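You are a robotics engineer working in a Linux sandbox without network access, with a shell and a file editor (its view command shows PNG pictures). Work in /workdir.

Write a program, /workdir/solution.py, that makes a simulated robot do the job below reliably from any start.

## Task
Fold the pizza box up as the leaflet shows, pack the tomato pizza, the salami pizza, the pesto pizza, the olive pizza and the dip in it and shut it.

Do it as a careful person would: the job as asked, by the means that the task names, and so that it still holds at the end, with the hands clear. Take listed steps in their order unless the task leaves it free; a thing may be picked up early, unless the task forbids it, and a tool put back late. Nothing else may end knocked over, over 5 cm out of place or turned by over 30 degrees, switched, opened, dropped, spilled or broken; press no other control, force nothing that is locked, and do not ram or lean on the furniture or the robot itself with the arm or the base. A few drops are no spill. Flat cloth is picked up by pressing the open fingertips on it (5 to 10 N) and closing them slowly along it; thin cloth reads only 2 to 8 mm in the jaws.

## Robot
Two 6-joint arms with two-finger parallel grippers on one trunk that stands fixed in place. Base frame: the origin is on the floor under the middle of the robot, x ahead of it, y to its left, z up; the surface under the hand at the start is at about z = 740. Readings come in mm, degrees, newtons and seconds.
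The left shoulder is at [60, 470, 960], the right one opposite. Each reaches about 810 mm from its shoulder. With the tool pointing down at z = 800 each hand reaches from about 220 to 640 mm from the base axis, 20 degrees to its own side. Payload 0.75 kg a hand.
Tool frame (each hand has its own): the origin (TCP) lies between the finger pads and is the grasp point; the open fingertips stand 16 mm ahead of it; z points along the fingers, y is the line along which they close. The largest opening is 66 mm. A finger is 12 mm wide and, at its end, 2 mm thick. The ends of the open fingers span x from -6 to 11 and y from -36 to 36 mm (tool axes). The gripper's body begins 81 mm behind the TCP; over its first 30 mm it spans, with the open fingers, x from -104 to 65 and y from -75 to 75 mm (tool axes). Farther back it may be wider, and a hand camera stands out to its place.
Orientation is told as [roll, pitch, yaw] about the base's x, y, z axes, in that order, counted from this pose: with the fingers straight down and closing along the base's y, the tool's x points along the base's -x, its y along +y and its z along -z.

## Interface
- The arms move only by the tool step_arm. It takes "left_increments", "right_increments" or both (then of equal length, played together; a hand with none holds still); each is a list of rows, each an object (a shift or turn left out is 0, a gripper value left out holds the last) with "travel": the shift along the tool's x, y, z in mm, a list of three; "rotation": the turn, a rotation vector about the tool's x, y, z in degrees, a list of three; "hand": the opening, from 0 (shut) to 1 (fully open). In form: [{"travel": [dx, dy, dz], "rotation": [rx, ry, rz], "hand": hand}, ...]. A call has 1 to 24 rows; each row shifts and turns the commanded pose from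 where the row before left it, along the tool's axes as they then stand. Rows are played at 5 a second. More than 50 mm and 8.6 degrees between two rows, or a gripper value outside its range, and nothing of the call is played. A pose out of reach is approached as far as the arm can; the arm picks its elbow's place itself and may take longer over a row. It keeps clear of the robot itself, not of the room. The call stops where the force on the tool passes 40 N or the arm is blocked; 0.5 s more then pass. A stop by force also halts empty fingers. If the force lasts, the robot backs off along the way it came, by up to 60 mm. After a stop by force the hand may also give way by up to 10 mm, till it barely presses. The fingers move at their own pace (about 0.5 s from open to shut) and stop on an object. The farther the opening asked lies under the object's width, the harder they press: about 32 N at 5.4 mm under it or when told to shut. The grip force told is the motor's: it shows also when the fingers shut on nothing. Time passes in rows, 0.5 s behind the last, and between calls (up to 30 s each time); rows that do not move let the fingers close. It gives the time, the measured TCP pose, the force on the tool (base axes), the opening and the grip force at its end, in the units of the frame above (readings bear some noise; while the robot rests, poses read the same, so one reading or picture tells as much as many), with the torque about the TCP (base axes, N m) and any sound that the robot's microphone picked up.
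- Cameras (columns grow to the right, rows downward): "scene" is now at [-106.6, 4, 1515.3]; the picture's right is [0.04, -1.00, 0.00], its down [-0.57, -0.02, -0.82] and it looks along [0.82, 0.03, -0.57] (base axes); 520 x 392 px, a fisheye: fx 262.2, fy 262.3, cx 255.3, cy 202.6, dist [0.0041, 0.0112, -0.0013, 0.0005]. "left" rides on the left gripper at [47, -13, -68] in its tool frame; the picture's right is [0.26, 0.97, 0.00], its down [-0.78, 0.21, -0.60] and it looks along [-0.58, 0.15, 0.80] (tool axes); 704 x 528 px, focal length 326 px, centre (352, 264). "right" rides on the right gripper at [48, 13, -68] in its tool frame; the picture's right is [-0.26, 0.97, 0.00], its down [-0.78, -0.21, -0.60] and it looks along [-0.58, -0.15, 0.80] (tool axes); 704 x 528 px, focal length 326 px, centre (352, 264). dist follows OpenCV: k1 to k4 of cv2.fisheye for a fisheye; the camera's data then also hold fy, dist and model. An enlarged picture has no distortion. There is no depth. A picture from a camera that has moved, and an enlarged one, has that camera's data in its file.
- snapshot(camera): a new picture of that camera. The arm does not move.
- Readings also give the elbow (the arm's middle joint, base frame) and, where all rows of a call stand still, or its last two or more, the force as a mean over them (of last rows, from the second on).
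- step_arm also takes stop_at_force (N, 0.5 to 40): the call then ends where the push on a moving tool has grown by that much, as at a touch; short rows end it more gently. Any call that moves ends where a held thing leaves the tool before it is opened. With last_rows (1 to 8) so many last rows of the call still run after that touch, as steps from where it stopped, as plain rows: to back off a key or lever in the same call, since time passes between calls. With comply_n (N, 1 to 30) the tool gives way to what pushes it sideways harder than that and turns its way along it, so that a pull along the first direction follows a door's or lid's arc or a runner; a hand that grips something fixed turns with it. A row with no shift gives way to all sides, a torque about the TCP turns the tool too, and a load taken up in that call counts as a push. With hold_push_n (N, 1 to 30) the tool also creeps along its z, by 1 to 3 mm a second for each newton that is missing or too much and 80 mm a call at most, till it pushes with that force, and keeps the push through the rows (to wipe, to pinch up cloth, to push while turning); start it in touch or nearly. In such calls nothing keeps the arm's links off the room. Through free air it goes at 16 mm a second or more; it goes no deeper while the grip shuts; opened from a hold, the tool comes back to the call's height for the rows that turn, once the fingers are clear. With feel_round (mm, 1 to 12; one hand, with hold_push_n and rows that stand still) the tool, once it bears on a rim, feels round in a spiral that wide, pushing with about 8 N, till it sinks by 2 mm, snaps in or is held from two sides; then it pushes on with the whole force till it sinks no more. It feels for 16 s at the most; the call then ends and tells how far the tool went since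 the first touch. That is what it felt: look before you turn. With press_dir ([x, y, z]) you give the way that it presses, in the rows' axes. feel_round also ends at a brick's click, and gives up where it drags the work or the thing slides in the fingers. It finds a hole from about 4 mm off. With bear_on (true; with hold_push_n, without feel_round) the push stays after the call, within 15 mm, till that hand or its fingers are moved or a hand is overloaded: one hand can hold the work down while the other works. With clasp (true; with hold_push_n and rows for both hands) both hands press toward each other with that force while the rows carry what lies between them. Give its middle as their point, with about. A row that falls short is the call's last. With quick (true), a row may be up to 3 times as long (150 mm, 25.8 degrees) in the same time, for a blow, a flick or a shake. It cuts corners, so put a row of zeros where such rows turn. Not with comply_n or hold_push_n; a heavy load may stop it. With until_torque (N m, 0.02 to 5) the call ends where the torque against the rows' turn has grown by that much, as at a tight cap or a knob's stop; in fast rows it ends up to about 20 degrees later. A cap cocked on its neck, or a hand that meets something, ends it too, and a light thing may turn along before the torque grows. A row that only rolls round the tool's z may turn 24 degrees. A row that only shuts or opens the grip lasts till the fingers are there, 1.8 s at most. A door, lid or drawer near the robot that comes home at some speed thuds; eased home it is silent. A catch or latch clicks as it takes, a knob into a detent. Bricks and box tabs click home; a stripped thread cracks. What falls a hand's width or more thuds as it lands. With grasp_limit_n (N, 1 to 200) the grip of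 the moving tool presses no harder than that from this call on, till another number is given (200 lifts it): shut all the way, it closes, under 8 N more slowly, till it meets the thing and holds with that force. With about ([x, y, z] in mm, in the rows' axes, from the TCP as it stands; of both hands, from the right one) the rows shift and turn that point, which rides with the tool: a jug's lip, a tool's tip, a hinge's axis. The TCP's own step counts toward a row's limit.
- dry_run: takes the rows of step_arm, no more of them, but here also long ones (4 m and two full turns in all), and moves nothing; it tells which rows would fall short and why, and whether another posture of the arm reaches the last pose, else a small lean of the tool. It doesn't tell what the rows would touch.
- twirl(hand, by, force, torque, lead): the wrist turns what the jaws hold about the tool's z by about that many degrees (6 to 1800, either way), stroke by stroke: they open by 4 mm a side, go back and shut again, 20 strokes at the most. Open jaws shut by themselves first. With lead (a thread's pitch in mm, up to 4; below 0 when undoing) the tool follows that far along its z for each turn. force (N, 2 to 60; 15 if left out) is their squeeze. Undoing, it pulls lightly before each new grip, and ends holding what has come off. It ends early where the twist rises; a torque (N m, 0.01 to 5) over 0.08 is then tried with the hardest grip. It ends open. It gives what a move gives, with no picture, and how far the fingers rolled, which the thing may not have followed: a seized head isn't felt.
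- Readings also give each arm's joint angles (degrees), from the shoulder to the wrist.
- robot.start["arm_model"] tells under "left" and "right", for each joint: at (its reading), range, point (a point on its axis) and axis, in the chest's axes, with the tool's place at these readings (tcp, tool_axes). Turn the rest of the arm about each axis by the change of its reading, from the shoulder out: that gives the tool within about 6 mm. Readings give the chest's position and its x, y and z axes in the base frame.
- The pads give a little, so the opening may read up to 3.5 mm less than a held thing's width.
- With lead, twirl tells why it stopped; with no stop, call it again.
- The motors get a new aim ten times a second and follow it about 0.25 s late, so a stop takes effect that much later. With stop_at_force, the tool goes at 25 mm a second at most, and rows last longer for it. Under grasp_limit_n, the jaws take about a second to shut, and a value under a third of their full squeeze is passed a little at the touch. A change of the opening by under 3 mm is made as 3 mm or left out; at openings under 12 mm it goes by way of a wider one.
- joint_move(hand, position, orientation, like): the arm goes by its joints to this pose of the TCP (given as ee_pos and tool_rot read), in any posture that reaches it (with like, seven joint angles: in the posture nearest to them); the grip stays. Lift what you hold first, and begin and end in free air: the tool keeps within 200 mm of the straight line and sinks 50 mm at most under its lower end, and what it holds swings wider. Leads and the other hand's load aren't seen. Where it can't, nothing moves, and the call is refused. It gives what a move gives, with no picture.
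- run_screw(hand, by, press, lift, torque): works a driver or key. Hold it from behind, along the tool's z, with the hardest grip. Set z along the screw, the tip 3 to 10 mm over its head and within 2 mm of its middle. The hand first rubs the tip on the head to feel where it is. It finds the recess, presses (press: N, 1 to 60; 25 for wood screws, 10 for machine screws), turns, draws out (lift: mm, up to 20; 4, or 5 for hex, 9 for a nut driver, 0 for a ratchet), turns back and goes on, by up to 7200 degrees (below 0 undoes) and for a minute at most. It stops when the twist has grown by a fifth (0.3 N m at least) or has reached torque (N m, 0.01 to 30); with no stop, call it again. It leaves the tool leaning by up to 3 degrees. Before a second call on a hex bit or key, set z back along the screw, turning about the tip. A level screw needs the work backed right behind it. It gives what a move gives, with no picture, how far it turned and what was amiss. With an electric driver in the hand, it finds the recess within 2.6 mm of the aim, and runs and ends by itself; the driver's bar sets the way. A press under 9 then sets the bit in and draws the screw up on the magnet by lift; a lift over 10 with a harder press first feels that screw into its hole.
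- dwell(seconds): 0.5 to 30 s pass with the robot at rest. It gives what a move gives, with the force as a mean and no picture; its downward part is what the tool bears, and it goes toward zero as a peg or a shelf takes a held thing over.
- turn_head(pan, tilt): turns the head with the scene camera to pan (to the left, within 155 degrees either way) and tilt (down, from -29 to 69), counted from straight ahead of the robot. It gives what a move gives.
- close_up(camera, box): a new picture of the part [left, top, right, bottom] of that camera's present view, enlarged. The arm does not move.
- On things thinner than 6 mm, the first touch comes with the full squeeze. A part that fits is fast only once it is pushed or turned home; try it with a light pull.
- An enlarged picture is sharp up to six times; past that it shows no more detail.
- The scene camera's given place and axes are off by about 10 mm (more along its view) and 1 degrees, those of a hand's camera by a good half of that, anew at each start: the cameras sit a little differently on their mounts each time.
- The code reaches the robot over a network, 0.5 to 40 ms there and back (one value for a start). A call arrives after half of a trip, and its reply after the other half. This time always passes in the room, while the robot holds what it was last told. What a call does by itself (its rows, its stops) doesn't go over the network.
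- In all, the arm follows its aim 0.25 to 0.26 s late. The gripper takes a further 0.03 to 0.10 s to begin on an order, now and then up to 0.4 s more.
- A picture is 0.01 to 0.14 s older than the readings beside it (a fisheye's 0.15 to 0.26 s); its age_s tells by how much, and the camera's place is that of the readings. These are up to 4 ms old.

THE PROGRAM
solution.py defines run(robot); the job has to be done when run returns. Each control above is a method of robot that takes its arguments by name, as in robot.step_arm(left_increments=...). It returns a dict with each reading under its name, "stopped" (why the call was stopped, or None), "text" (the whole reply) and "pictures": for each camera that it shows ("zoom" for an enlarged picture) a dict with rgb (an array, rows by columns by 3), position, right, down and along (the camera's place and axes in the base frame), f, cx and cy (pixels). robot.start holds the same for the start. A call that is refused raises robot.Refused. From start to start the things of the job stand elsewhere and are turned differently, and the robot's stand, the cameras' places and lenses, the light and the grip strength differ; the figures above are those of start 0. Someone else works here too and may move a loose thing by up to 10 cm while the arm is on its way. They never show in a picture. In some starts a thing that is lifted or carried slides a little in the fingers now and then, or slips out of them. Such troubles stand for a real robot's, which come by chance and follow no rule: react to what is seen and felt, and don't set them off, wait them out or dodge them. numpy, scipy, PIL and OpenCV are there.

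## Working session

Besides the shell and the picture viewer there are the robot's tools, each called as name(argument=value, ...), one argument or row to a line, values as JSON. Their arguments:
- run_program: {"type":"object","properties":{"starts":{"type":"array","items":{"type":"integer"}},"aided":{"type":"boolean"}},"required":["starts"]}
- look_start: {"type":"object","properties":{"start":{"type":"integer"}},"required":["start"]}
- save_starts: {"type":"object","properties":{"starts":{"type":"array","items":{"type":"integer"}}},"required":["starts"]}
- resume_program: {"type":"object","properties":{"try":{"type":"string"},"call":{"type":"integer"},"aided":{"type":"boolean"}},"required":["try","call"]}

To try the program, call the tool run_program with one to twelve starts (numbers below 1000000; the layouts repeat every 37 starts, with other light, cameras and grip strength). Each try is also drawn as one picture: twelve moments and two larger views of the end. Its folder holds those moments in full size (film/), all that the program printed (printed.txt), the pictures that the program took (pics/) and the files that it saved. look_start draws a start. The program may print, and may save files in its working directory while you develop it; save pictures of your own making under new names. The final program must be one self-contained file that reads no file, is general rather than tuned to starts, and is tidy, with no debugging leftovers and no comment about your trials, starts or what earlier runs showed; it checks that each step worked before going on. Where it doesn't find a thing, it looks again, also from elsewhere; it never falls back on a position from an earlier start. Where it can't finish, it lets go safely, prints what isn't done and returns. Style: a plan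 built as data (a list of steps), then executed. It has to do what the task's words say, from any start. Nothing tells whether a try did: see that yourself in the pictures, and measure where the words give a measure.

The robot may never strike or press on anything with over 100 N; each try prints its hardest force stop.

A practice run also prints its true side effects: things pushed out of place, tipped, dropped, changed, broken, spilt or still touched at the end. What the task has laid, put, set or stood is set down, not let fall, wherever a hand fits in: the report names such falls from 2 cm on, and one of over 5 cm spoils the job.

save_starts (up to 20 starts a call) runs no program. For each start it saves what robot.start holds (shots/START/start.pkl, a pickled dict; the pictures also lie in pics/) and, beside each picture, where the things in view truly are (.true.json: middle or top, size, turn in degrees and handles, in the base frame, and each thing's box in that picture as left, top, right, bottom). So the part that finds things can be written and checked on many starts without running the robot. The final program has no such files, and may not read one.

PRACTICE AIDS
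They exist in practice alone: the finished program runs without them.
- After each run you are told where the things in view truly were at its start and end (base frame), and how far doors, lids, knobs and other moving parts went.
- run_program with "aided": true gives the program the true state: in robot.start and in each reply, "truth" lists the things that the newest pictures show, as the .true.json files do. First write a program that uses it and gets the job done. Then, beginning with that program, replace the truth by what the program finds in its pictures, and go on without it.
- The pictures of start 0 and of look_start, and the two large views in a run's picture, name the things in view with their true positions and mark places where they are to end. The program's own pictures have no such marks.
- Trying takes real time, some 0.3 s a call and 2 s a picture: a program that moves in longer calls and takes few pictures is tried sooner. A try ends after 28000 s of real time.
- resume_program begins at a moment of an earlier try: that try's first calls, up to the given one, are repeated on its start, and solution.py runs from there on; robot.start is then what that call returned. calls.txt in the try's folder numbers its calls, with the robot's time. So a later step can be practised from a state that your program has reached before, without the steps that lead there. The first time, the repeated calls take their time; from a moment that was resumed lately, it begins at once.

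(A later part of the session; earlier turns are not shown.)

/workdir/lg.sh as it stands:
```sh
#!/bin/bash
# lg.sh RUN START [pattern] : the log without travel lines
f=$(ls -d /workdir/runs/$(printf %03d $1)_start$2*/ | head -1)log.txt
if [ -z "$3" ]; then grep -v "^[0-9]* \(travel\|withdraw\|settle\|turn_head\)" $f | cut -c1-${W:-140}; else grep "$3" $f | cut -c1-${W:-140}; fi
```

resume_program(
  try="100_start14",
  call=291,
  aided=true,
)

```text
start 14: the program ran to its end; ended at 485 s after 74 calls; force stops 1, the hardest at 40 N; side effects: supper box is still touched; picture: runs/103_start14/film.png
truly, at the start (base frame, mm): pizza box middle [337.0, 64.0, 741.0], turned 6.0 degrees; tomato pizza middle [620.0, 228.0, 759.0], turned -91.0 degrees; pizza box inside top [337.0, 66.0, 743.0], turned 6.0 degrees; salami pizza middle [614.0, 131.0, 759.0], turned -96.0 degrees; pesto pizza middle [607.0, 33.0, 759.0], turned -92.0 degrees; olive pizza middle [601.0, -65.0, 759.0], turned -97.0 degrees; dip middle [595.0, -156.0, 763.0], turned -94.0 degrees; microphone capsule middle [348.0, -772.0, 763.0], turned -180.0 degrees; microphone dock middle [428.0, -657.0, 755.0], turned -90.0 degrees; capsule holder middle [348.0, -772.0, 748.0], turned -90.0 degrees; slim battery middle [348.0, -539.0, 769.0], turned -180.0 degrees; slim battery middle [348.0, -499.0, 769.0], turned -180.0 degrees; channel ring middle [498.0, -772.0, 744.0], turned -180.0 degrees; pizza box back wall middle [324.0, 180.0, 741.0], turned to -0.0 degrees (shut 90.0, open 0.0); pizza box right back ear middle [435.0, 192.0, 741.0], turned to 0.0 degrees (shut 90.0, open 0.0); cell holder middle [348.0, -487.0, 753.0], turned -90.0 degrees
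truly, at the end (base frame, mm): pizza box middle [405.0, -33.0, 741.0], turned 10.0 degrees; tomato pizza middle [620.0, 228.0, 759.0], turned -91.0 degrees; pizza box inside top [405.0, -31.0, 743.0], turned 10.0 degrees; salami pizza middle [614.0, 131.0, 759.0], turned -96.0 degrees; pesto pizza middle [607.0, 33.0, 759.0], turned -92.0 degrees; olive pizza middle [601.0, -65.0, 759.0], turned -97.0 degrees; dip middle [595.0, -156.0, 763.0], turned -94.0 degrees; pizza box front wall middle [424.0, -148.0, 742.0], turned to 0.3 degrees (shut 90.0, open 0.0); pizza box right side middle [497.0, -17.0, 766.0], turned to 73.5 degrees (shut 90.0, open 0.0); pizza box wall top middle [429.0, -176.0, 742.0], turned to -0.1 degrees (shut 90.0, open 0.0); pizza box right front ear middle [517.0, -133.0, 765.0], turned to -1.5 degrees (shut 90.0, open 0.0); pizza box left side middle [307.0, -49.0, 763.0], turned to 59.2 degrees (shut 90.0, open 0.0); pizza box left front ear middle [327.0, -165.0, 763.0], turned to 0.4 degrees (shut 90.0, open 0.0); pizza box inner wall middle [434.0, -203.0, 742.0], turned to 0.1 degrees (shut 90.0, open 0.0); pizza box back wall middle [385.0, 82.0, 741.0], turned to -0.0 degrees (shut 90.0, open 0.0); pizza box right back ear middle [478.0, 98.0, 765.0], turned to -1.5 degrees (shut 90.0, open 0.0)
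truly, parts that move: pizza box back wall turns from 90 (shut) to 0 (open) degrees: -0 at the start, -0.1 to 2.4 on the way, -0 at the end; pizza box right back ear turns from 90 (shut) to 0 (open) degrees: 0 at the start, -4.7 to 0 on the way, -1.5 at the end; pizza box right side turns from 90 (shut) to 0 (open) degrees: 135.8 at the start, 73.5 to 135.8 on the way, 73.5 at the end; pizza box right front ear turns from 90 (shut) to 0 (open) degrees: -4.7 at the start, -4.7 to -1.5 on the way, -1.5 at the end; pizza box front wall turns from 90 (shut) to 0 (open) degrees: 0.9 at the start, 0.3 to 0.9 on the way, 0.3 at the end; pizza box wall top turns from 90 (shut) to 0 (open) degrees: -0.1 at the start, -0.1 to -0.1 on the way, -0.1 at the end; pizza box left side turns from 90 (shut) to 0 (open) degrees: 65.2 at the start, 59.2 to 65.2 on the way, 59.2 at the end; pizza box inner wall turns from 90 (shut) to 0 (open) degrees: 0.1 at the start, 0.1 to 0.1 on the way, 0.1 at the end
square the far side: end of hook
calls 354 first not done: square the far side
```

```bash
cd /workdir && grep "shot\|sunk\|stopped" runs/103_start14/log.txt | cut -c1-200
```

```text
284 shot ('freed?', 49) bw=2 fs=74 ffe=-2 fbe=-2 ns=65 box392,-46,751,9,5 [ 48.8 -31.5  17. ] 65.7 [ 2.4  2.3 -2.3]
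288 shot ('freed?', 44) fs=74 ffe=-2 fbe=-2 ns=65 box393,-44,742,9,0 [ 49.6 -32.6  16.6] 65.5 [ 1.9  2.4 -2.7]
294 sunk 30 12 -0.21 -0.18 [ 0.3 -0.4 13.5]
297 shot (12, 30) fs=74 ffe=-2 fbe=-2 ns=65 box395,-42,742,9,0 [ 17.1 -28.5  22.5] 65.5 [ 0.6  1.1 -1.1]
300 sunk 30 18 -0.07 -0.16 [-0.6 -1.7 18.1]
303 shot (18, 30) fs=74 ffe=-2 fbe=-2 ns=65 box396,-41,742,9,0 [ 16.8 -28.6  21.3] 65.5 [-0.3  0.1 -1.7]
306 sunk 30 24 -0.38 -0.31 [ 2.2  2.5 24.7]
309 shot (24, 30) fs=74 ffe=-2 fbe=-2 ns=65 box396,-41,742,9,0 [ 18.4 -28.9  23.5] 65.5 [ 0.7  2.  -2.3]
313 sunk 40 12 -0.38 -0.46 [ 1.   1.7 13. ]
316 shot (12, 40) fs=74 ffe=-2 fbe=-2 ns=65 box399,-38,742,9,0 [ 16.  -29.2  23. ] 65.5 [ 0.6  2.8 -2.2]
319 sunk 40 18 -0.28 -0.24 [-2.2 -3.2 20.9]
322 shot (18, 40) fs=74 ffe=-2 fbe=-2 ns=65 box400,-36,742,9,0 [ 17.4 -27.9  21.9] 65.5 [ 2.   2.9 -1.6]
325 sunk 40 24 -0.25 -0.5 [-0.1 -0.2 25.8]
328 shot (24, 40) fs=74 ffe=-2 fbe=-2 ns=65 box402,-35,742,9,0 [ 16.2 -29.2  21.3] 65.5 [ 1.8  2.9 -2.4]
332 sunk 49 12 -0.02 -0.02 [-0.6 -0.1 12.7]
335 shot (12, 49) fs=74 ffe=-2 fbe=-2 ns=61 box403,-33,742,9,0 [ 16.5 -28.8  22.1] 65.5 [ 1.7  1.8 -1.7]
338 sunk 49 18 -0.22 -0.28 [ 5.3  2.8 14.9]
341 shot (18, 49) fs=74 ffe=-2 fbe=-2 ns=61 box403,-33,742,9,0 [ 15.8 -27.6  21.9] 65.5 [ 1.3  2.3 -1.8]
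344 sunk 49 24 -0.07 -0.52 [ 1.   1.2 23.9]
347 shot (24, 49) bw=2 fs=74 ffe=-2 fbe=-2 ns=59 box404,-33,754,10,5 [ 15.6 -29.7  20.5] 65.7 [ 1.3  1.9 -2. ]
```

```bash
cd /workdir && sed -n '/^# -* shutting/,/^# -* the plan/p' runs/099_start5/solution.py
```

```text
# ---------------------------------------------------------------------------- shutting

ASTRIDE = 54  # the opening that spans the lid's crease
AJAR = 155  # the lid's slope while the flap is turned in


def slope_of_lid(cell):
    return cell.box.angles['back wall'] + cell.box.angles['lid']


def is_shut(cell):
    return slope_of_lid(cell) > 177


def behind_lid(cell, slope, d=-1):
    """The left hand with a fingertip on the outside of the lid. Once that leans over the box, the other backs the back wall."""
    slopes = [40, 60, 88, 112, 140, 155, 180]
    s, lean = np.interp(slope, slopes, [160, 130, 100, 45, 45, 45, 45]), np.interp(slope, slopes, [75, 68, 58, 51, 51, 38, 19])
    return in_profile(cell, lid_point(min(slope - cell.box.angles['lid'], 90), slope, s, d), lean, -ASTRIDE / 2)


def flap_edge(flap):
    """Where the right fingertips are when the flap's edge rides on them."""
    return flap_point(90, AJAR, flap, 41.5) + [2, -14]


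def shoehorn(cell, point):
    return in_profile(cell, point, -32, 1.5)


def on_front_wall(cell):
    return in_profile(cell, (-89, 53), -45)


def on_lid(cell, dz):
    return in_profile(cell, (-62, 53 + dz), -20)


def shutting_needs(cell):
    return [('left', [behind_lid(cell, slope) for slope in span(slope_of_lid(cell), 171, 20)], ASTRIDE),
            ('right', [on_front_wall(cell), shoehorn(cell, flap_edge(45)), on_lid(cell, 0)], 0)]


def swing_lid(cell):
    """The right hand holds the front wall down while the left brings the lid over, its wings inside the side walls."""
    slope = slope_of_lid(cell)
    cell.travel('right', up(on_front_wall(cell), 50), 0)
    cell.travel('left', back(behind_lid(cell, slope, -12), 50), ASTRIDE)
    cell.confirm()
    cell.play({'right': landing(cell, 'right', on_front_wall(cell), 12)})
    cell.move('left', [behind_lid(cell, slope, -12)], within=1.5)
    for part in np.array_split(span(slope, AJAR, 3), 6):
        cell.move('left', [behind_lid(cell, slope) for slope in part], mm=12)
    cell.box = cell.box.folded({'back wall': 90, 'lid': AJAR - 90})


def tuck_flap(cell):
    """The right fingers turn the flap in and guide it past the front wall like a shoehorn, as the left hand lowers the lid."""
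    along, flap, inside = cell.box.frame[:3, 1], cell.box.angles['flap'], np.array([-79, 57])
    cell.move('right', [up(on_front_wall(cell), 6), in_profile(cell, (-125, 65), -40), shoehorn(cell, flap_edge(flap) - [12, 0])], within=1.5)
    for part in np.array_split(span(flap, 100, 5), 2):
        pushes = [min((angle - flap) / 10, 3) * along for angle in part]
        cell.play({'right': [Row(shoehorn(cell, flap_edge(angle)), None, push) for angle, push in zip(part, pushes)],
                   'left': [Row(behind_lid(cell, AJAR), None, -push) for push in pushes]})
    shares = np.linspace(0, 1, 4)[1:]
    cell.play({'right': [Row(shoehorn(cell, flap_edge(100) * (1 - t) + inside * t)) for t in shares],
               'left': [Row(behind_lid(cell, AJAR + 5 * t)) for t in shares]})
    for slope, down in ((164, 10), (168, 13), (171, 15), (171, 18), (171, 21), (171, 24)):
        cell.play({'left': [Row(behind_lid(cell, slope - less), None, -3 * along - (down - 2 * less) * EZ) for less in (2, 0)]})
        if slope - 1.2 * cell.arms['left'].error()[2] > 167:
            cell.play({'left': [Row(behind_lid(cell, 170), None, -2 * along - 5 * EZ)]})
            break
    cell.move('right', [shoehorn(cell, (-95, 60))], mm=6)
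    cell.move('right', [in_profile(cell, (-100, 110), -30), on_lid(cell, 45)])


def shut(cell):
    """Swings the lid over, tucks its flap in unless that is done, and presses it home."""
    if slope_of_lid(cell) < 165:
        swing_lid(cell)
        tuck_flap(cell)
    else:
        cell.travel('right', on_lid(cell, 45), 0)
    cell.play({'right': [Row(on_lid(cell, dz), None, -3 * EZ) for dz in span(45, 0, 5)] + [Row(on_lid(cell, 0), None, -8 * EZ)]})
    cell.box = cell.box.folded({'back wall': 89, 'lid': 92, 'flap': 87})
    cell.wait(5)
    cell.move('left', [back(cell.arms['left'].goal, 80)])
    unpin(cell, 'right')


# ---------------------------------------------------------------------------- the plan
```

```bash
cd /workdir && for s in 5 8; do echo == $s; W=400 ./lg.sh 99 $s | sed -n '/ATTEMPT shut/,$p' | sed -E 's/ (tom|sal|pes|oli|dip)[-0-9,]+//g' | cut -c1-175 | head -36; done
```

```text
== 5
827 ==== ATTEMPT shut the box fw=90 wt=82 iw=97 bw=36 flap=47 fs=90 ffe=90 fbe=90 fwg=95 ns=89 nfe=90 nbe=89 nwg=90 box336,-33,741,4,0
830 LOOK [337.5 -33.9 740. ] 3.3 d[ 1.5 -0.9] -0.7 m341/0 rms0.29 wt=90.3(82) iw=100.6(97)
831 swing_lid r:e[-0.1  1.4  0.7] F[-1. -2. 14.] w0.0 g21.8 box337,-33,741,4,0 
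832 swing_lid l:e[-0.   0.6  1.9] F[-2.  1.  2.] w54.1 g0.0  
836 swing_lid l:e[2.6 0.2 1.9] F[-0.  1. -2.] w54.1 g0.1 bw=54 lid=1 
837 swing_lid l:e[-1.2  0.3 -0. ] F[-2.  2. -0.] w54.1 g0.0 bw=72 lid=3 
838 swing_lid l:e[1.7 0.5 0.5] F[-2.  3.  0.] w53.8 g0.1 bw=90 lid=6 
839 swing_lid l:e[1.8 1.5 0.9] F[-1.  4.  2.] w53.8 g0.1 lid=24 nbe=90 
840 swing_lid l:e[1.7 0.9 0.9] F[-2.  4.  2.] w53.8 g0.1 lid=45 
841 swing_lid l:e[2. 0. 2.] F[-1.  4.  1.] w53.8 g0.0 lid=62 
842 tuck_flap r:e[-0.4 -0.8 -0.7] F[-1. -1. -2.] w0.0 g21.8 box337,-34,741,4,0 
843 tuck_flap l:e[ 2.2 -1.3  3.2] F[ 0.  2. -1.] w53.8 g0.0 r:e[-1.1 -0.1 -1.7] F[-2. -3.  1.] w0.0 g22.3 lid=60 flap=52 
844 tuck_flap l:e[ 3.1 -2.9  6.4] F[0. 6. 1.] w53.6 g0.0 r:e[-1.  -0.9 -1.3] F[-3. -5.  1.] w0.0 g22.3 lid=57 flap=86 box337,-36,741,4,0 
845 tuck_flap l:e[ 2.8 -3.   6.6] F[-2.  5.  6.] w54.1 g0.6 r:e[-1.1  1.3 -1.6] F[ 0. -2.  0.] w0.0 g22.0 bw=91 lid=61 flap=91 
846 tuck_flap l:e[ 3.1 -3.   5.1] F[-1.  4. 14.] w54.9 g2.6 lid=67 flap=96 
847 tuck_flap l:e[ 3.  -3.1  6.7] F[-3.  7. 20.] w54.6 g2.2 lid=68 flap=98 
848 tuck_flap l:e[ 2.1 -1.  -4.7] F[-1.  4. 14.] w54.6 g1.8 
849 tuck_flap l:e[ 0.  -0.4 -4.5] F[ 2. -2. -2.] w54.1 g0.1 flap=95 box337,-35,741,4,0 
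850 tuck_flap r:e[0.3 1.4 0.7] F[ 1.  3. -3.] w0.0 g22.0 bw=87 lid=89 flap=90 box337,-34,741,4,0 
851 tuck_flap r:e[-0.8 -1.8  1. ] F[-3. -3.  0.] w0.0 g22.0  
852 shut r:e[-3.1 -2.3 -6.4] F[ 0. -1.  8.] w0.0 g21.5 flap=85 
853 shut  
854 shut l:e[ 2.  -2.2  2.2] F[ 1. -3. -1.] w54.1 g0.1 lid=95 
855 unpin r:e[-0.2 -2.  -2.6] F[-1. -0. -1.] w0.0 g22.1  
862 LOOK [338.  -34.1 740. ] 3.2 d[ 1.  -0.1] -0.8 m306/34 rms0.38 wt=90.2(82) iw=100.5(97) bw=87.3(87) lid=92.3(95) flap=55.8(85)
862 ==== RESULT 827 shut the box bw=87(87) lid=92(95) flap=56(85) ok t1531
862 END fw=90 wt=82 iw=97 bw=87 lid=95 flap=85 fs=90 ffe=90 fbe=89 fwg=94 ns=89 nfe=90 nbe=90 nwg=89 box337,-34,741,4,0
== 8
876 ==== ATTEMPT shut the box fw=89 wt=86 iw=93 bw=35 flap=47 fs=90 ffe=90 fbe=89 fwg=90 ns=89 nfe=90 nbe=89 nwg=93 box340,-35,741,3,0
879 LOOK [338.6 -35.2 740. ] 3.3 d[-1.4 -0.2] 0.3 m350/0 rms0.31 wt=92.5(86) iw=105.6(93)
880 swing_lid r:e[-0.8 -1.2 -0.4] F[-2. -2. 10.] w0.0 g19.5 nfe=90 
881 swing_lid l:e[0.4 0.3 0.6] F[-2.  0.  2.] w54.0 g0.1 fw=90 
882 swing_lid l:e[-0.6  0.8 -0.3] F[-1.  1. -2.] w54.0 g0.1 bw=52 lid=1 
883 swing_lid l:e[-1.1  0.5 -1.2] F[ 0.  0. -3.] w54.0 g0.2 bw=71 lid=3 
884 swing_lid l:e[-0.4  1.4  0.4] F[-2.  2.  2.] w54.0 g0.0 bw=89 lid=5 
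885 swing_lid l:e[1.5 1.6 0.8] F[-2.  5.  3.] w53.8 g0.1 bw=90 lid=21 nbe=90 
886 swing_lid l:e[1.6 1.2 1. ] F[-2.  4.  3.] w54.0 g0.0 lid=42 
887 swing_lid l:e[1.7 0.4 0.8] F[0. 2. 1.] w54.0 g0.3 lid=63 
888 tuck_flap r:e[ 0.2 -0.7  0.2] F[ 0. -0. -2.] w0.0 g19.1 fw=89 
889 tuck_flap l:e[ 1.9 -2.3  2.4] F[0. 2. 2.] w54.2 g1.2 r:e[-0.7 -1.5 -0.2] F[-2. -4.  2.] w0.0 g19.5 lid=62 flap=58 box340,-37,741,3,0 
890 tuck_flap l:e[ 2.  -2.9  3.9] F[0. 4. 2.] w53.8 g0.1 r:e[-0.3 -2.4 -1.8] F[-2. -5.  1.] w0.0 g19.9 lid=60 flap=90 box340,-38,741,3,0 
891 tuck_flap l:e[ 2.4 -2.5  5.1] F[-1.  4.  3.] w54.0 g0.2 r:e[0.4 0.6 1. ] F[ 1. -2.  2.] w0.0 g19.8 lid=64 flap=93 nfe=90 box341,-38,741,4,0 
892 tuck_flap l:e[ 2.4 -2.8  4.5] F[-2.  6. 15.] w55.0 g2.4 lid=68 flap=96 
893 tuck_flap l:e[ 2.5 -2.4  7.4] F[-5. 10. 21.] w54.6 g2.0  
894 tuck_flap l:e[ 2.6 -2.2  9.8] F[-6. 12. 24.] w54.4 g1.2 flap=95 fbe=90 
895 tuck_flap l:e[ 2.7 -2.3  9.5] F[-6. 13. 26.] w54.6 g1.1  
896 tuck_flap l:e[ 2.8 -2.2  9.3] F[-6. 11. 28.] w54.8 g2.2 lid=68 flap=94 box341,-38,741,3,0 
897 tuck_flap l:e[ 2.8 -2.2  9. ] F[-4. 12. 33.] w55.2 g2.9  
898 tuck_flap r:e[0.6 0.6 2. ] F[ 3.  2. -2.] w0.0 g19.1 bw=87 lid=79 flap=87 fbe=90 box340,-39,741,3,0 
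899 tuck_flap r:e[-0.3 -0.9 -0.3] F[-3. -3.  1.] w0.0 g19.6  
900 shut r:e[ 6.  12.9 34.8] F[-1. -1.  6.] w0.0 g19.8 wt=95 iw=85 bw=86 lid=80 flap=85 stopped in row 13 (right hand): the force on the tool passed its limit at 43 N (the rea
901 back_out l:e[-1.4  1.9 -4.6] F[ 2. -1. -1.] w65.9 g0.1 flap=54 
902 back_out r:e[-0.1 -0.9 -3. ] F[-0. -0. -2.] w14.1 g0.0 bw=78 lid=58 nbe=89 
913 LOOK [339.1 -39.1 740. ] 3.3 d[-0.9 -0.1] 0.3 m394/17 rms0.37 iw=105.7(85) bw=48.4(78) lid=44.5(58) flap=57.0(54)
913 ==== RESULT 876 shut the box bw=48(78) lid=44(58) flap=57(54)  t1620
913 ==== ATTEMPT shut the box fw=90 wt=95 iw=85 bw=78 lid=58 flap=54 fs=90 ffe=90 fbe=90 fwg=90 ns=89 nfe=90 nbe=89 nwg=93 box340,-39,741,3,0
917 LOOK [339.5 -39.  740. ] 3.3 d[-0.5  0. ] 0.3 m259/0 rms0.29 iw=105.7(85) flap=56.7(54)
918 swing_lid r:e[-0.2 -0.6 -0.1] F[ 1. -1. 12.] w0.0 g19.4 
919 swing_lid l:e[-0.4  0.9  0.7] F[-1.  2.  1.] w54.0 g0.1  
920 swing_lid l:e[0.2 0.7 1.7] F[-3.  2.  1.] w54.0 g0.0 bw=56 lid=47 
921 swing_lid l:e[1.1 0.6 1. ] F[-2.  3.  2.] w54.0 g0.1 bw=63 lid=54 
922 swing_lid l:e[0.7 0.6 0.7] F[-1.  3.  2.] w54.0 g0.1 bw=74 lid=55 
923 swing_lid l:e[1.7 1.9 0.7] F[-2.  3.  2.] w54.2 g0.2 bw=87 lid=52 
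924 swing_lid l:e[ 1.5  0.9 -0.1] F[-0.  1. -2.] w54.0 g0.2 bw=90 lid=56 
```

```bash
cd /workdir && sed -n 1,135p src/c_vision.py
```

```text
from a_geometry import *


# ---------------------------------------------------------------------------- the blank

def mirrored(points):
    return [(-u, v) for u, v in points]


def both_halves(points):
    return points + mirrored(points[::-1])


def blank_panels():
    """name: (the panel it hangs on, a point of the crease, the crease's axis, outline, cut edges), all lying flat."""
    def middle(parent, v, edge, free_end=False):
        cuts = [both_halves(edge)] if free_end else [edge, mirrored(edge)]
        return parent, (0, v, 1.5), np.sign(v) * EX, both_halves(edge), cuts

    panels = {
        'floor': (None, ZERO, EZ, both_halves([(86.5, -91.7), (86.5, 91.5)]), []),
        'front wall': middle('floor', -91.7, [(88, -91.7), (88, -141.8)]),
        'wall top': middle('front wall', -141.8, [(84.5, -141.8), (84.5, -148.4)]),
        'inner wall': middle('wall top', -148.4, [(83.9, -148.4), (81.1, -196.4), (66, -196.4), (64, -199.5), (32, -199.5), (30, -196.4)], True),
        'back wall': middle('floor', 91.5, [(86.5, 91.5), (86.5, 141.5)]),
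        'lid': ('back wall', (0, 141.5, 1.5), EX, both_halves([(82.1, 141.5), (82.1, 314.8)]), []),
        'flap': middle('lid', 314.8, [(77.2, 314.8), (65.2, 356.4)], True),
    }
    side = [(86.5, -88.3), (136.5, -88.3), (136.5, 88.3), (86.5, 88.3)]
    front_ear = [(89.6, -88.3), (89.6, -148), (124, -148), (134.5, -129), (134.5, -88.3)]
    back_ear = [(89.4, 88.3), (89.4, 146.1), (124, 146.1), (134.5, 127), (134.5, 88.3)]
    wing = [(82.1, 147.5), (91, 150.7), (100.3, 157.1), (110.6, 169.3), (123.8, 194.6), (123.8, 292.1), (82.1, 308.6)]
    for name, s, put in (('far', 1, list), ('near', -1, mirrored)):
        panels[name + ' side'] = ('floor', (s * 86.5, 0, 1.5), -s * EY, put(side), [put(side[1:3])])
        panels[name + ' front ear'] = (name + ' side', (0, -88.3, 1.5), -EX, put(front_ear), [put(front_ear)])
        panels[name + ' back ear'] = (name + ' side', (0, 88.3, 1.5), EX, put(back_ear), [put(back_ear)])
        panels[name + ' wing'] = ('lid', (s * 82.1, 0, 1.5), -s * EY, put(wing), [put(wing)])
    return panels


PANELS = blank_panels()


def edge_samples():
    """Points along the cut edges and creases: each with its outward normal, its panel and the panel that hangs there."""
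    samples = []
    for name, (parent, _, _, outline, cuts) in PANELS.items():
        edges = [(a, b, 4.0, name, '') for cut in cuts for a, b in zip(cut, cut[1:])]
        for a, b, step, owner, hung in edges + [(outline[0], outline[-1], 6.0, parent, name)] * bool(parent):
            a, length, d = np.array(a), norm(np.subtract(b, a)), unit(np.subtract(b, a))
            n = np.array([d[1], -d[0]])
            n *= np.sign(n @ (a - np.mean(outline, axis=0))) * (-1 if hung else 1)
            if length > 9:
                samples += [([*(a + t * d), 1.5], [*n, 0], owner, hung) for t in np.linspace(3, length - 3, int(length / step))]
    return map(np.array, zip(*samples))


def half_planes(outline):
    hull = cv2.convexHull(np.float32(outline))[:, 0].astype(float)
    d = np.roll(hull, -1, axis=0) - hull
    n = np.column_stack([d[:, 1], -d[:, 0]]) / norm(d, axis=1)[:, None]
    return n, (n * hull).sum(1)


def lineage(name):
    return [name] + lineage(PANELS[name][0]) if name else []


EDGE_POINTS, EDGE_NORMALS, EDGE_OWNERS, EDGE_HUNG = edge_samples()
OWNED = {name: EDGE_OWNERS == name for name in PANELS}
HUNG = {name: EDGE_HUNG == name for name in PANELS}
CARRIED = {name: np.array([name in lineage(owner) for owner in EDGE_OWNERS]) for name in PANELS}
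BOUNDS = {name: half_planes(panel[3]) for name, panel in PANELS.items()}
CREASES = [name for name in PANELS if name != 'floor']


def carried_by(groups):
    """Which edge samples move with the creases named in these groups."""
    return sum((CARRIED[name] for group in groups for name in group), np.zeros(len(EDGE_POINTS))) > 0


class Box:
    """Where the box lies and how far each crease is folded."""

    def __init__(self, frame, angles=None):
        self.frame = frame
        self.angles = dict(angles or dict.fromkeys(PANELS, 0.0))

    def folded(self, changes):
        return Box(self.frame, {**self.angles, **changes})

    def panels(self):
        """For each panel, the map from the flat blank to where it now is."""
        frames = {None: self.frame}
        for name, (parent, point, axis, _, _) in PANELS.items():
            frames[name] = frames[parent] @ about(point, axis, self.angles[name])
        del frames[None]
        return frames

    def edges(self):
        """Where the edge samples are."""
        points = np.zeros_like(EDGE_POINTS)
        for name, T in self.panels().items():
            points[OWNED[name]] = apply(T, EDGE_POINTS[OWNED[name]])
        return points

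    def distance(self, points):
        """How far each point is from the card."""
        gaps = []
        for name, T in self.panels().items():
            p = apply(inv(T), points)
            gaps.append(np.hypot(np.maximum((p[:, :2] @ BOUNDS[name][0].T - BOUNDS[name][1]).max(1), 0), p[:, 2] - 1.5) - 1.5)
        return np.min(gaps, axis=0)

    def edges_seen_from(self, eye):
        """The rims of the faces turned to the eye: points, outward normals, directions, how squarely each face is seen, and which show."""
        frames = self.panels()
        points, normals, faces, onward = (np.zeros_like(EDGE_POINTS) for _ in range(4))
        for name, T in frames.items():
            own, R = OWNED[name], T[:3, :3]
            points[own], normals[own], faces[own] = apply(T, EDGE_POINTS[own]), EDGE_NORMALS[own] @ R.T, R[:, 2]
            onward[HUNG[name]] = EDGE_NORMALS[HUNG[name]] @ R.T
        along, sight = np.cross(faces, normals), (eye - points) / norm(eye - points, axis=1)[:, None]
        facing, across = (sight * faces).sum(1), np.cross(along, sight)
        across *= (np.sign((across * normals).sum(1)) / norm(across, axis=1))[:, None]
        crease, faces = EDGE_HUNG != '', np.sign(facing)[:, None] * faces
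        end_on = ~crease & (abs(facing) <= 0.12) & ((sight * normals).sum(1) > 0.5)
        seen = end_on | (abs(facing) > 0.12) & (~crease | ((across * onward).sum(1) < -0.12))
        normals[crease], normals[end_on] = across[crease], -faces[end_on]
        points += 1.5 * np.where(crease[:, None], across, faces)
        for name, T in frames.items():
            e, p = apply(inv(T), eye) - 1.5 * EZ, apply(inv(T), points) - 1.5 * EZ
            behind = seen & (p[:, 2] * e[2] < 0) & ~OWNED[name] & ~HUNG[name]
            hit = e[:2] + (p[behind, :2] - e[:2]) * (e[2] / (e[2] - p[behind, 2]))[:, None]
            seen[behind] = (hit @ BOUNDS[name][0].T - BOUNDS[name][1]).max(1) > 2.5
```

```bash
cd /workdir && for s in 098_start0 098_start1 098_start3 098_start4 099_start7 099_start10 099_start11 099_start12; do echo == $s; cat runs/$s/log.txt | sed -n '/ATTEMPT shut/,$p' | grep "ATTEMPT\|tuck_flap" | sed -E 's/ (tom|sal|pes|oli|dip)[-0-9,]+//g; s/ w[0-9.]+ g[0-9.]+//g; s/ tuck_flap//; s/ (fw|wt|iw|ffe|fbe|nfe|nbe)=[0-9]+//g' | cut -c1-125 | sed -n '1p;4,10p' ; done
```

```text
== 098_start0
897 ==== ATTEMPT shut the box bw=34 lid=-1 flap=47 fs=90 fwg=98 ns=89 nwg=93 box335,-39,741,2,0
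914 l:e[ 1.8 -2.6  4.2] F[-0.  6.  4.] r:e[-0.9 -0.5 -1.1] F[-2. -5.  1.] lid=59 flap=92 box336,-42,741,3,0 
915 l:e[ 1.9 -2.4  5.3] F[-3.  4.  4.] r:e[-0.3  1.7  1. ] F[ 1. -2.  2.] lid=63 flap=97 
916 l:e[ 2.1 -2.6  4.5] F[ 0.  4. 16.] lid=67 flap=101 
917 l:e[ 2.  -2.6  5.4] F[-2.  5. 17.] lid=70 flap=104 
918 l:e[ 1.2 -0.3 -2.2] F[-1.  2. 14.] flap=105 box335,-42,741,3,0 
919 l:e[-0.8  0.7 -2.6] F[ 3. -2.  1.] bw=86 lid=87 flap=95 box334,-39,741,3,0 
920 r:e[ 0.1  1.3 -0.3] F[ 2.  2. -2.] flap=91 box334,-38,741,3,0 
== 098_start1
787 ==== ATTEMPT shut the box bw=36 flap=48 fs=89 fwg=90 ns=90 nwg=96 box344,-32,741,2,0
801 l:e[ 2.1 -1.9  4.4] F[-1.  4.  1.] r:e[ 0.4 -0.4 -1.7] F[-2. -4.  0.] lid=60 flap=93 box345,-35,741,2,0 
802 l:e[ 1.6 -2.   4.7] F[-2.  5.  5.] r:e[ 0.4  1.3 -1.1] F[ 1. -1.  1.] lid=64 flap=98 
803 l:e[ 1.7 -2.1  4.4] F[-3.  6. 16.] lid=68 flap=101 
804 l:e[ 1.6 -1.   1.8] F[-1.  6. 16.] bw=88 lid=77 flap=103 
805 l:e[ 1.1 -0.2 -3.1] F[-1.  4. 14.] flap=104 
806 l:e[ 0.7 -0.3 -2.8] F[ 3. -1.  3.] bw=87 lid=88 flap=97 box344,-33,741,2,0 
807 r:e[ 1.1  1.  -0. ] F[ 3.  2. -1.] flap=90 box344,-32,741,2,0 
== 098_start3
850 ==== ATTEMPT shut the box bw=35 flap=47 fs=90 fwg=93 ns=89 nwg=103 box340,-36,741,3,0
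868 l:e[ 2.7 -2.3  5.7] F[1. 4. 1.] r:e[-1.3 -1.1  1. ] F[-1. -5.  1.] lid=58 flap=90 box340,-39,741,3,0 
869 l:e[ 2.6 -1.7  6. ] F[-2.  5.  6.] r:e[-1.3  0.1  1.4] F[ 1. -2.  1.] lid=62 flap=94 
870 l:e[ 2.7 -1.6  7.5] F[-3.  6. 16.] lid=64 flap=96 
871 l:e[ 2.8 -1.8  8.2] F[-2.  6. 19.] lid=67 flap=100 
872 l:e[ 2.5 -1.2  4.9] F[-2.  5. 18.] bw=88 lid=77 flap=104 
873 l:e[-1.6  3.7 -8.2] F[ 1.  2. 13.] bw=90 flap=84 box338,-34,741,4,0 
874 l:e[-3.3  2.8 -6. ] F[ 2. -3. -1.]  
== 098_start4
834 ==== ATTEMPT shut the box bw=35 flap=48 fs=90 fwg=90 ns=89 nwg=98 box337,-36,741,2,0
850 l:e[ 1.3 -1.7  5.1] F[-0.  4.  0.] r:e[-1.6 -1.  -1.4] F[-2. -5.  1.] lid=58 flap=88 box337,-39,741,2,0 
851 l:e[ 1.5 -2.1  5.9] F[-3.  7.  7.] r:e[-1.5 -0.2 -1.4] F[ 1. -2.  0.] lid=62 flap=93 
852 l:e[ 1.1 -2.4  4.5] F[-2.  4. 15.] lid=68 flap=99 
853 l:e[ 1.3 -2.4  5.3] F[-2.  5. 17.] lid=71 flap=101 
854 l:e[-0.5  1.6 -5.3] F[-0.  3. 13.] flap=90 box336,-37,741,2,0 
855 l:e[-2.3  1.7 -5. ] F[ 2. -3. -0.] bw=92 flap=89 box336,-36,741,2,0 
856 r:e[0.4 1.  0.6] F[ 2.  2. -2.] bw=87 lid=90 
== 099_start7
867 ==== ATTEMPT shut the box bw=35 flap=47 fs=90 fwg=96 ns=90 nwg=93 box336,-39,741,3,0
885 l:e[ 2.8 -2.6  6.7] F[-1.  5.  2.] r:e[ 0.7 -0.9 -0.1] F[-2. -5.  0.] lid=57 flap=88 
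886 l:e[ 2.6 -1.6  6.7] F[-2.  4.  5.] r:e[0.3 0.6 1.1] F[ 2. -1.  1.] bw=89 lid=62 flap=89 box337,-43,741,3,0 
887 l:e[ 2.7 -1.9  8.6] F[-5.  8. 18.] bw=90 
888 l:e[ 2.5 -2.   7.3] F[-4.  6. 19.] bw=89 lid=69 flap=96 
889 l:e[ 2.6 -3.1  7.4] F[-3.  6. 21.] bw=90 lid=70 flap=100 
890 l:e[-1.3  3.6 -8.6] F[-0.  5. 13.] bw=91 flap=85 box335,-39,741,3,0 
891 l:e[-1.3  1.9 -6.3] F[ 3. -4. -2.]  
== 099_start10
834 ==== ATTEMPT shut the box bw=34 lid=1 flap=47 fs=90 fwg=97 ns=90 nwg=93 box336,-36,741,2,0
851 l:e[ 2.  -2.1  6.2] F[0. 5. 2.] r:e[-1.1 -1.5 -0.2] F[-2. -6.  0.] lid=56 flap=85 box337,-40,741,2,0 
852 l:e[ 1.9 -2.6  6.9] F[-2.  5.  6.] r:e[-0.8  0.5  0.9] F[ 1. -2.  0.] lid=60 flap=90 box337,-40,741,3,0 
853 l:e[ 2.3 -1.9  8.4] F[-3.  8. 19.] lid=62 
854 l:e[ 2.1 -2.5  7. ] F[-2.  6. 18.] lid=68 flap=98 
855 l:e[ 2.  -2.8  6.4] F[-1.  5. 18.] bw=90 lid=72 flap=101 
856 l:e[-2.8  3.7 -9.1] F[-1.  3. 14.] bw=91 flap=85 box335,-36,741,3,0 
857 l:e[-3.5  3.3 -7.6] F[ 2. -3. -2.]  
== 099_start11
822 ==== ATTEMPT shut the box bw=34 flap=47 fs=89 fwg=94 ns=89 nwg=93 box341,-33,741,4,0
839 l:e[ 1.8 -0.5  2.9] F[-1.  6.  2.] r:e[-1.4 -0.6 -1.2] F[-3. -5.  1.] lid=60 flap=92 box341,-35,741,4,0 
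840 l:e[ 2.5 -1.2  4.2] F[-2.  5.  4.] r:e[-0.   1.   1.1] F[ 1. -1.  2.] lid=64 flap=94 
841 l:e[ 2.3 -0.9  4.5] F[-1.  6. 14.] lid=68 flap=96 
842 l:e[ 2.4 -0.7  6.8] F[-5. 12. 20.]  
843 l:e[ 2.4 -1.5  3.8] F[-2.  5. 18.] lid=75 flap=102 
844 l:e[ 0.6  1.6 -4.7] F[ 2.  0. 13.] flap=89 box341,-34,741,4,0 
845 l:e[-2.4  1.7 -5.5] F[ 3. -3. -1.] box340,-34,741,4,0 
== 099_start12
806 ==== ATTEMPT shut the box bw=35 flap=47 fs=89 fwg=88 ns=90 nwg=94 box338,-31,741,3,0
823 l:e[ 2.4 -3.6  5.5] F[ 0.  2. -0.] r:e[ 0.5 -2.5 -0.1] F[-2. -5.  0.] lid=58 flap=88 
824 l:e[ 2.  -0.9  6.2] F[-1.  4.  3.] r:e[-0.2 -0.4  1.3] F[ 1. -2.  1.] bw=88 lid=65 
825 l:e[ 1.8 -2.5  7.9] F[-2.  4. 14.] bw=90 lid=64 flap=89 
826 l:e[ 2.1 -2.6  7.4] F[-2.  6. 19.] lid=69 flap=93 
827 l:e[ 2.5 -3.1  9.6] F[-4.  9. 23.]  
828 l:e[ 2.1 -2.5  8.9] F[-3.  7. 24.] lid=70 flap=94 
829 l:e[-2.7  2.7 -8.5] F[-1.  5. 18.] flap=85 box338,-33,741,3,0 
```

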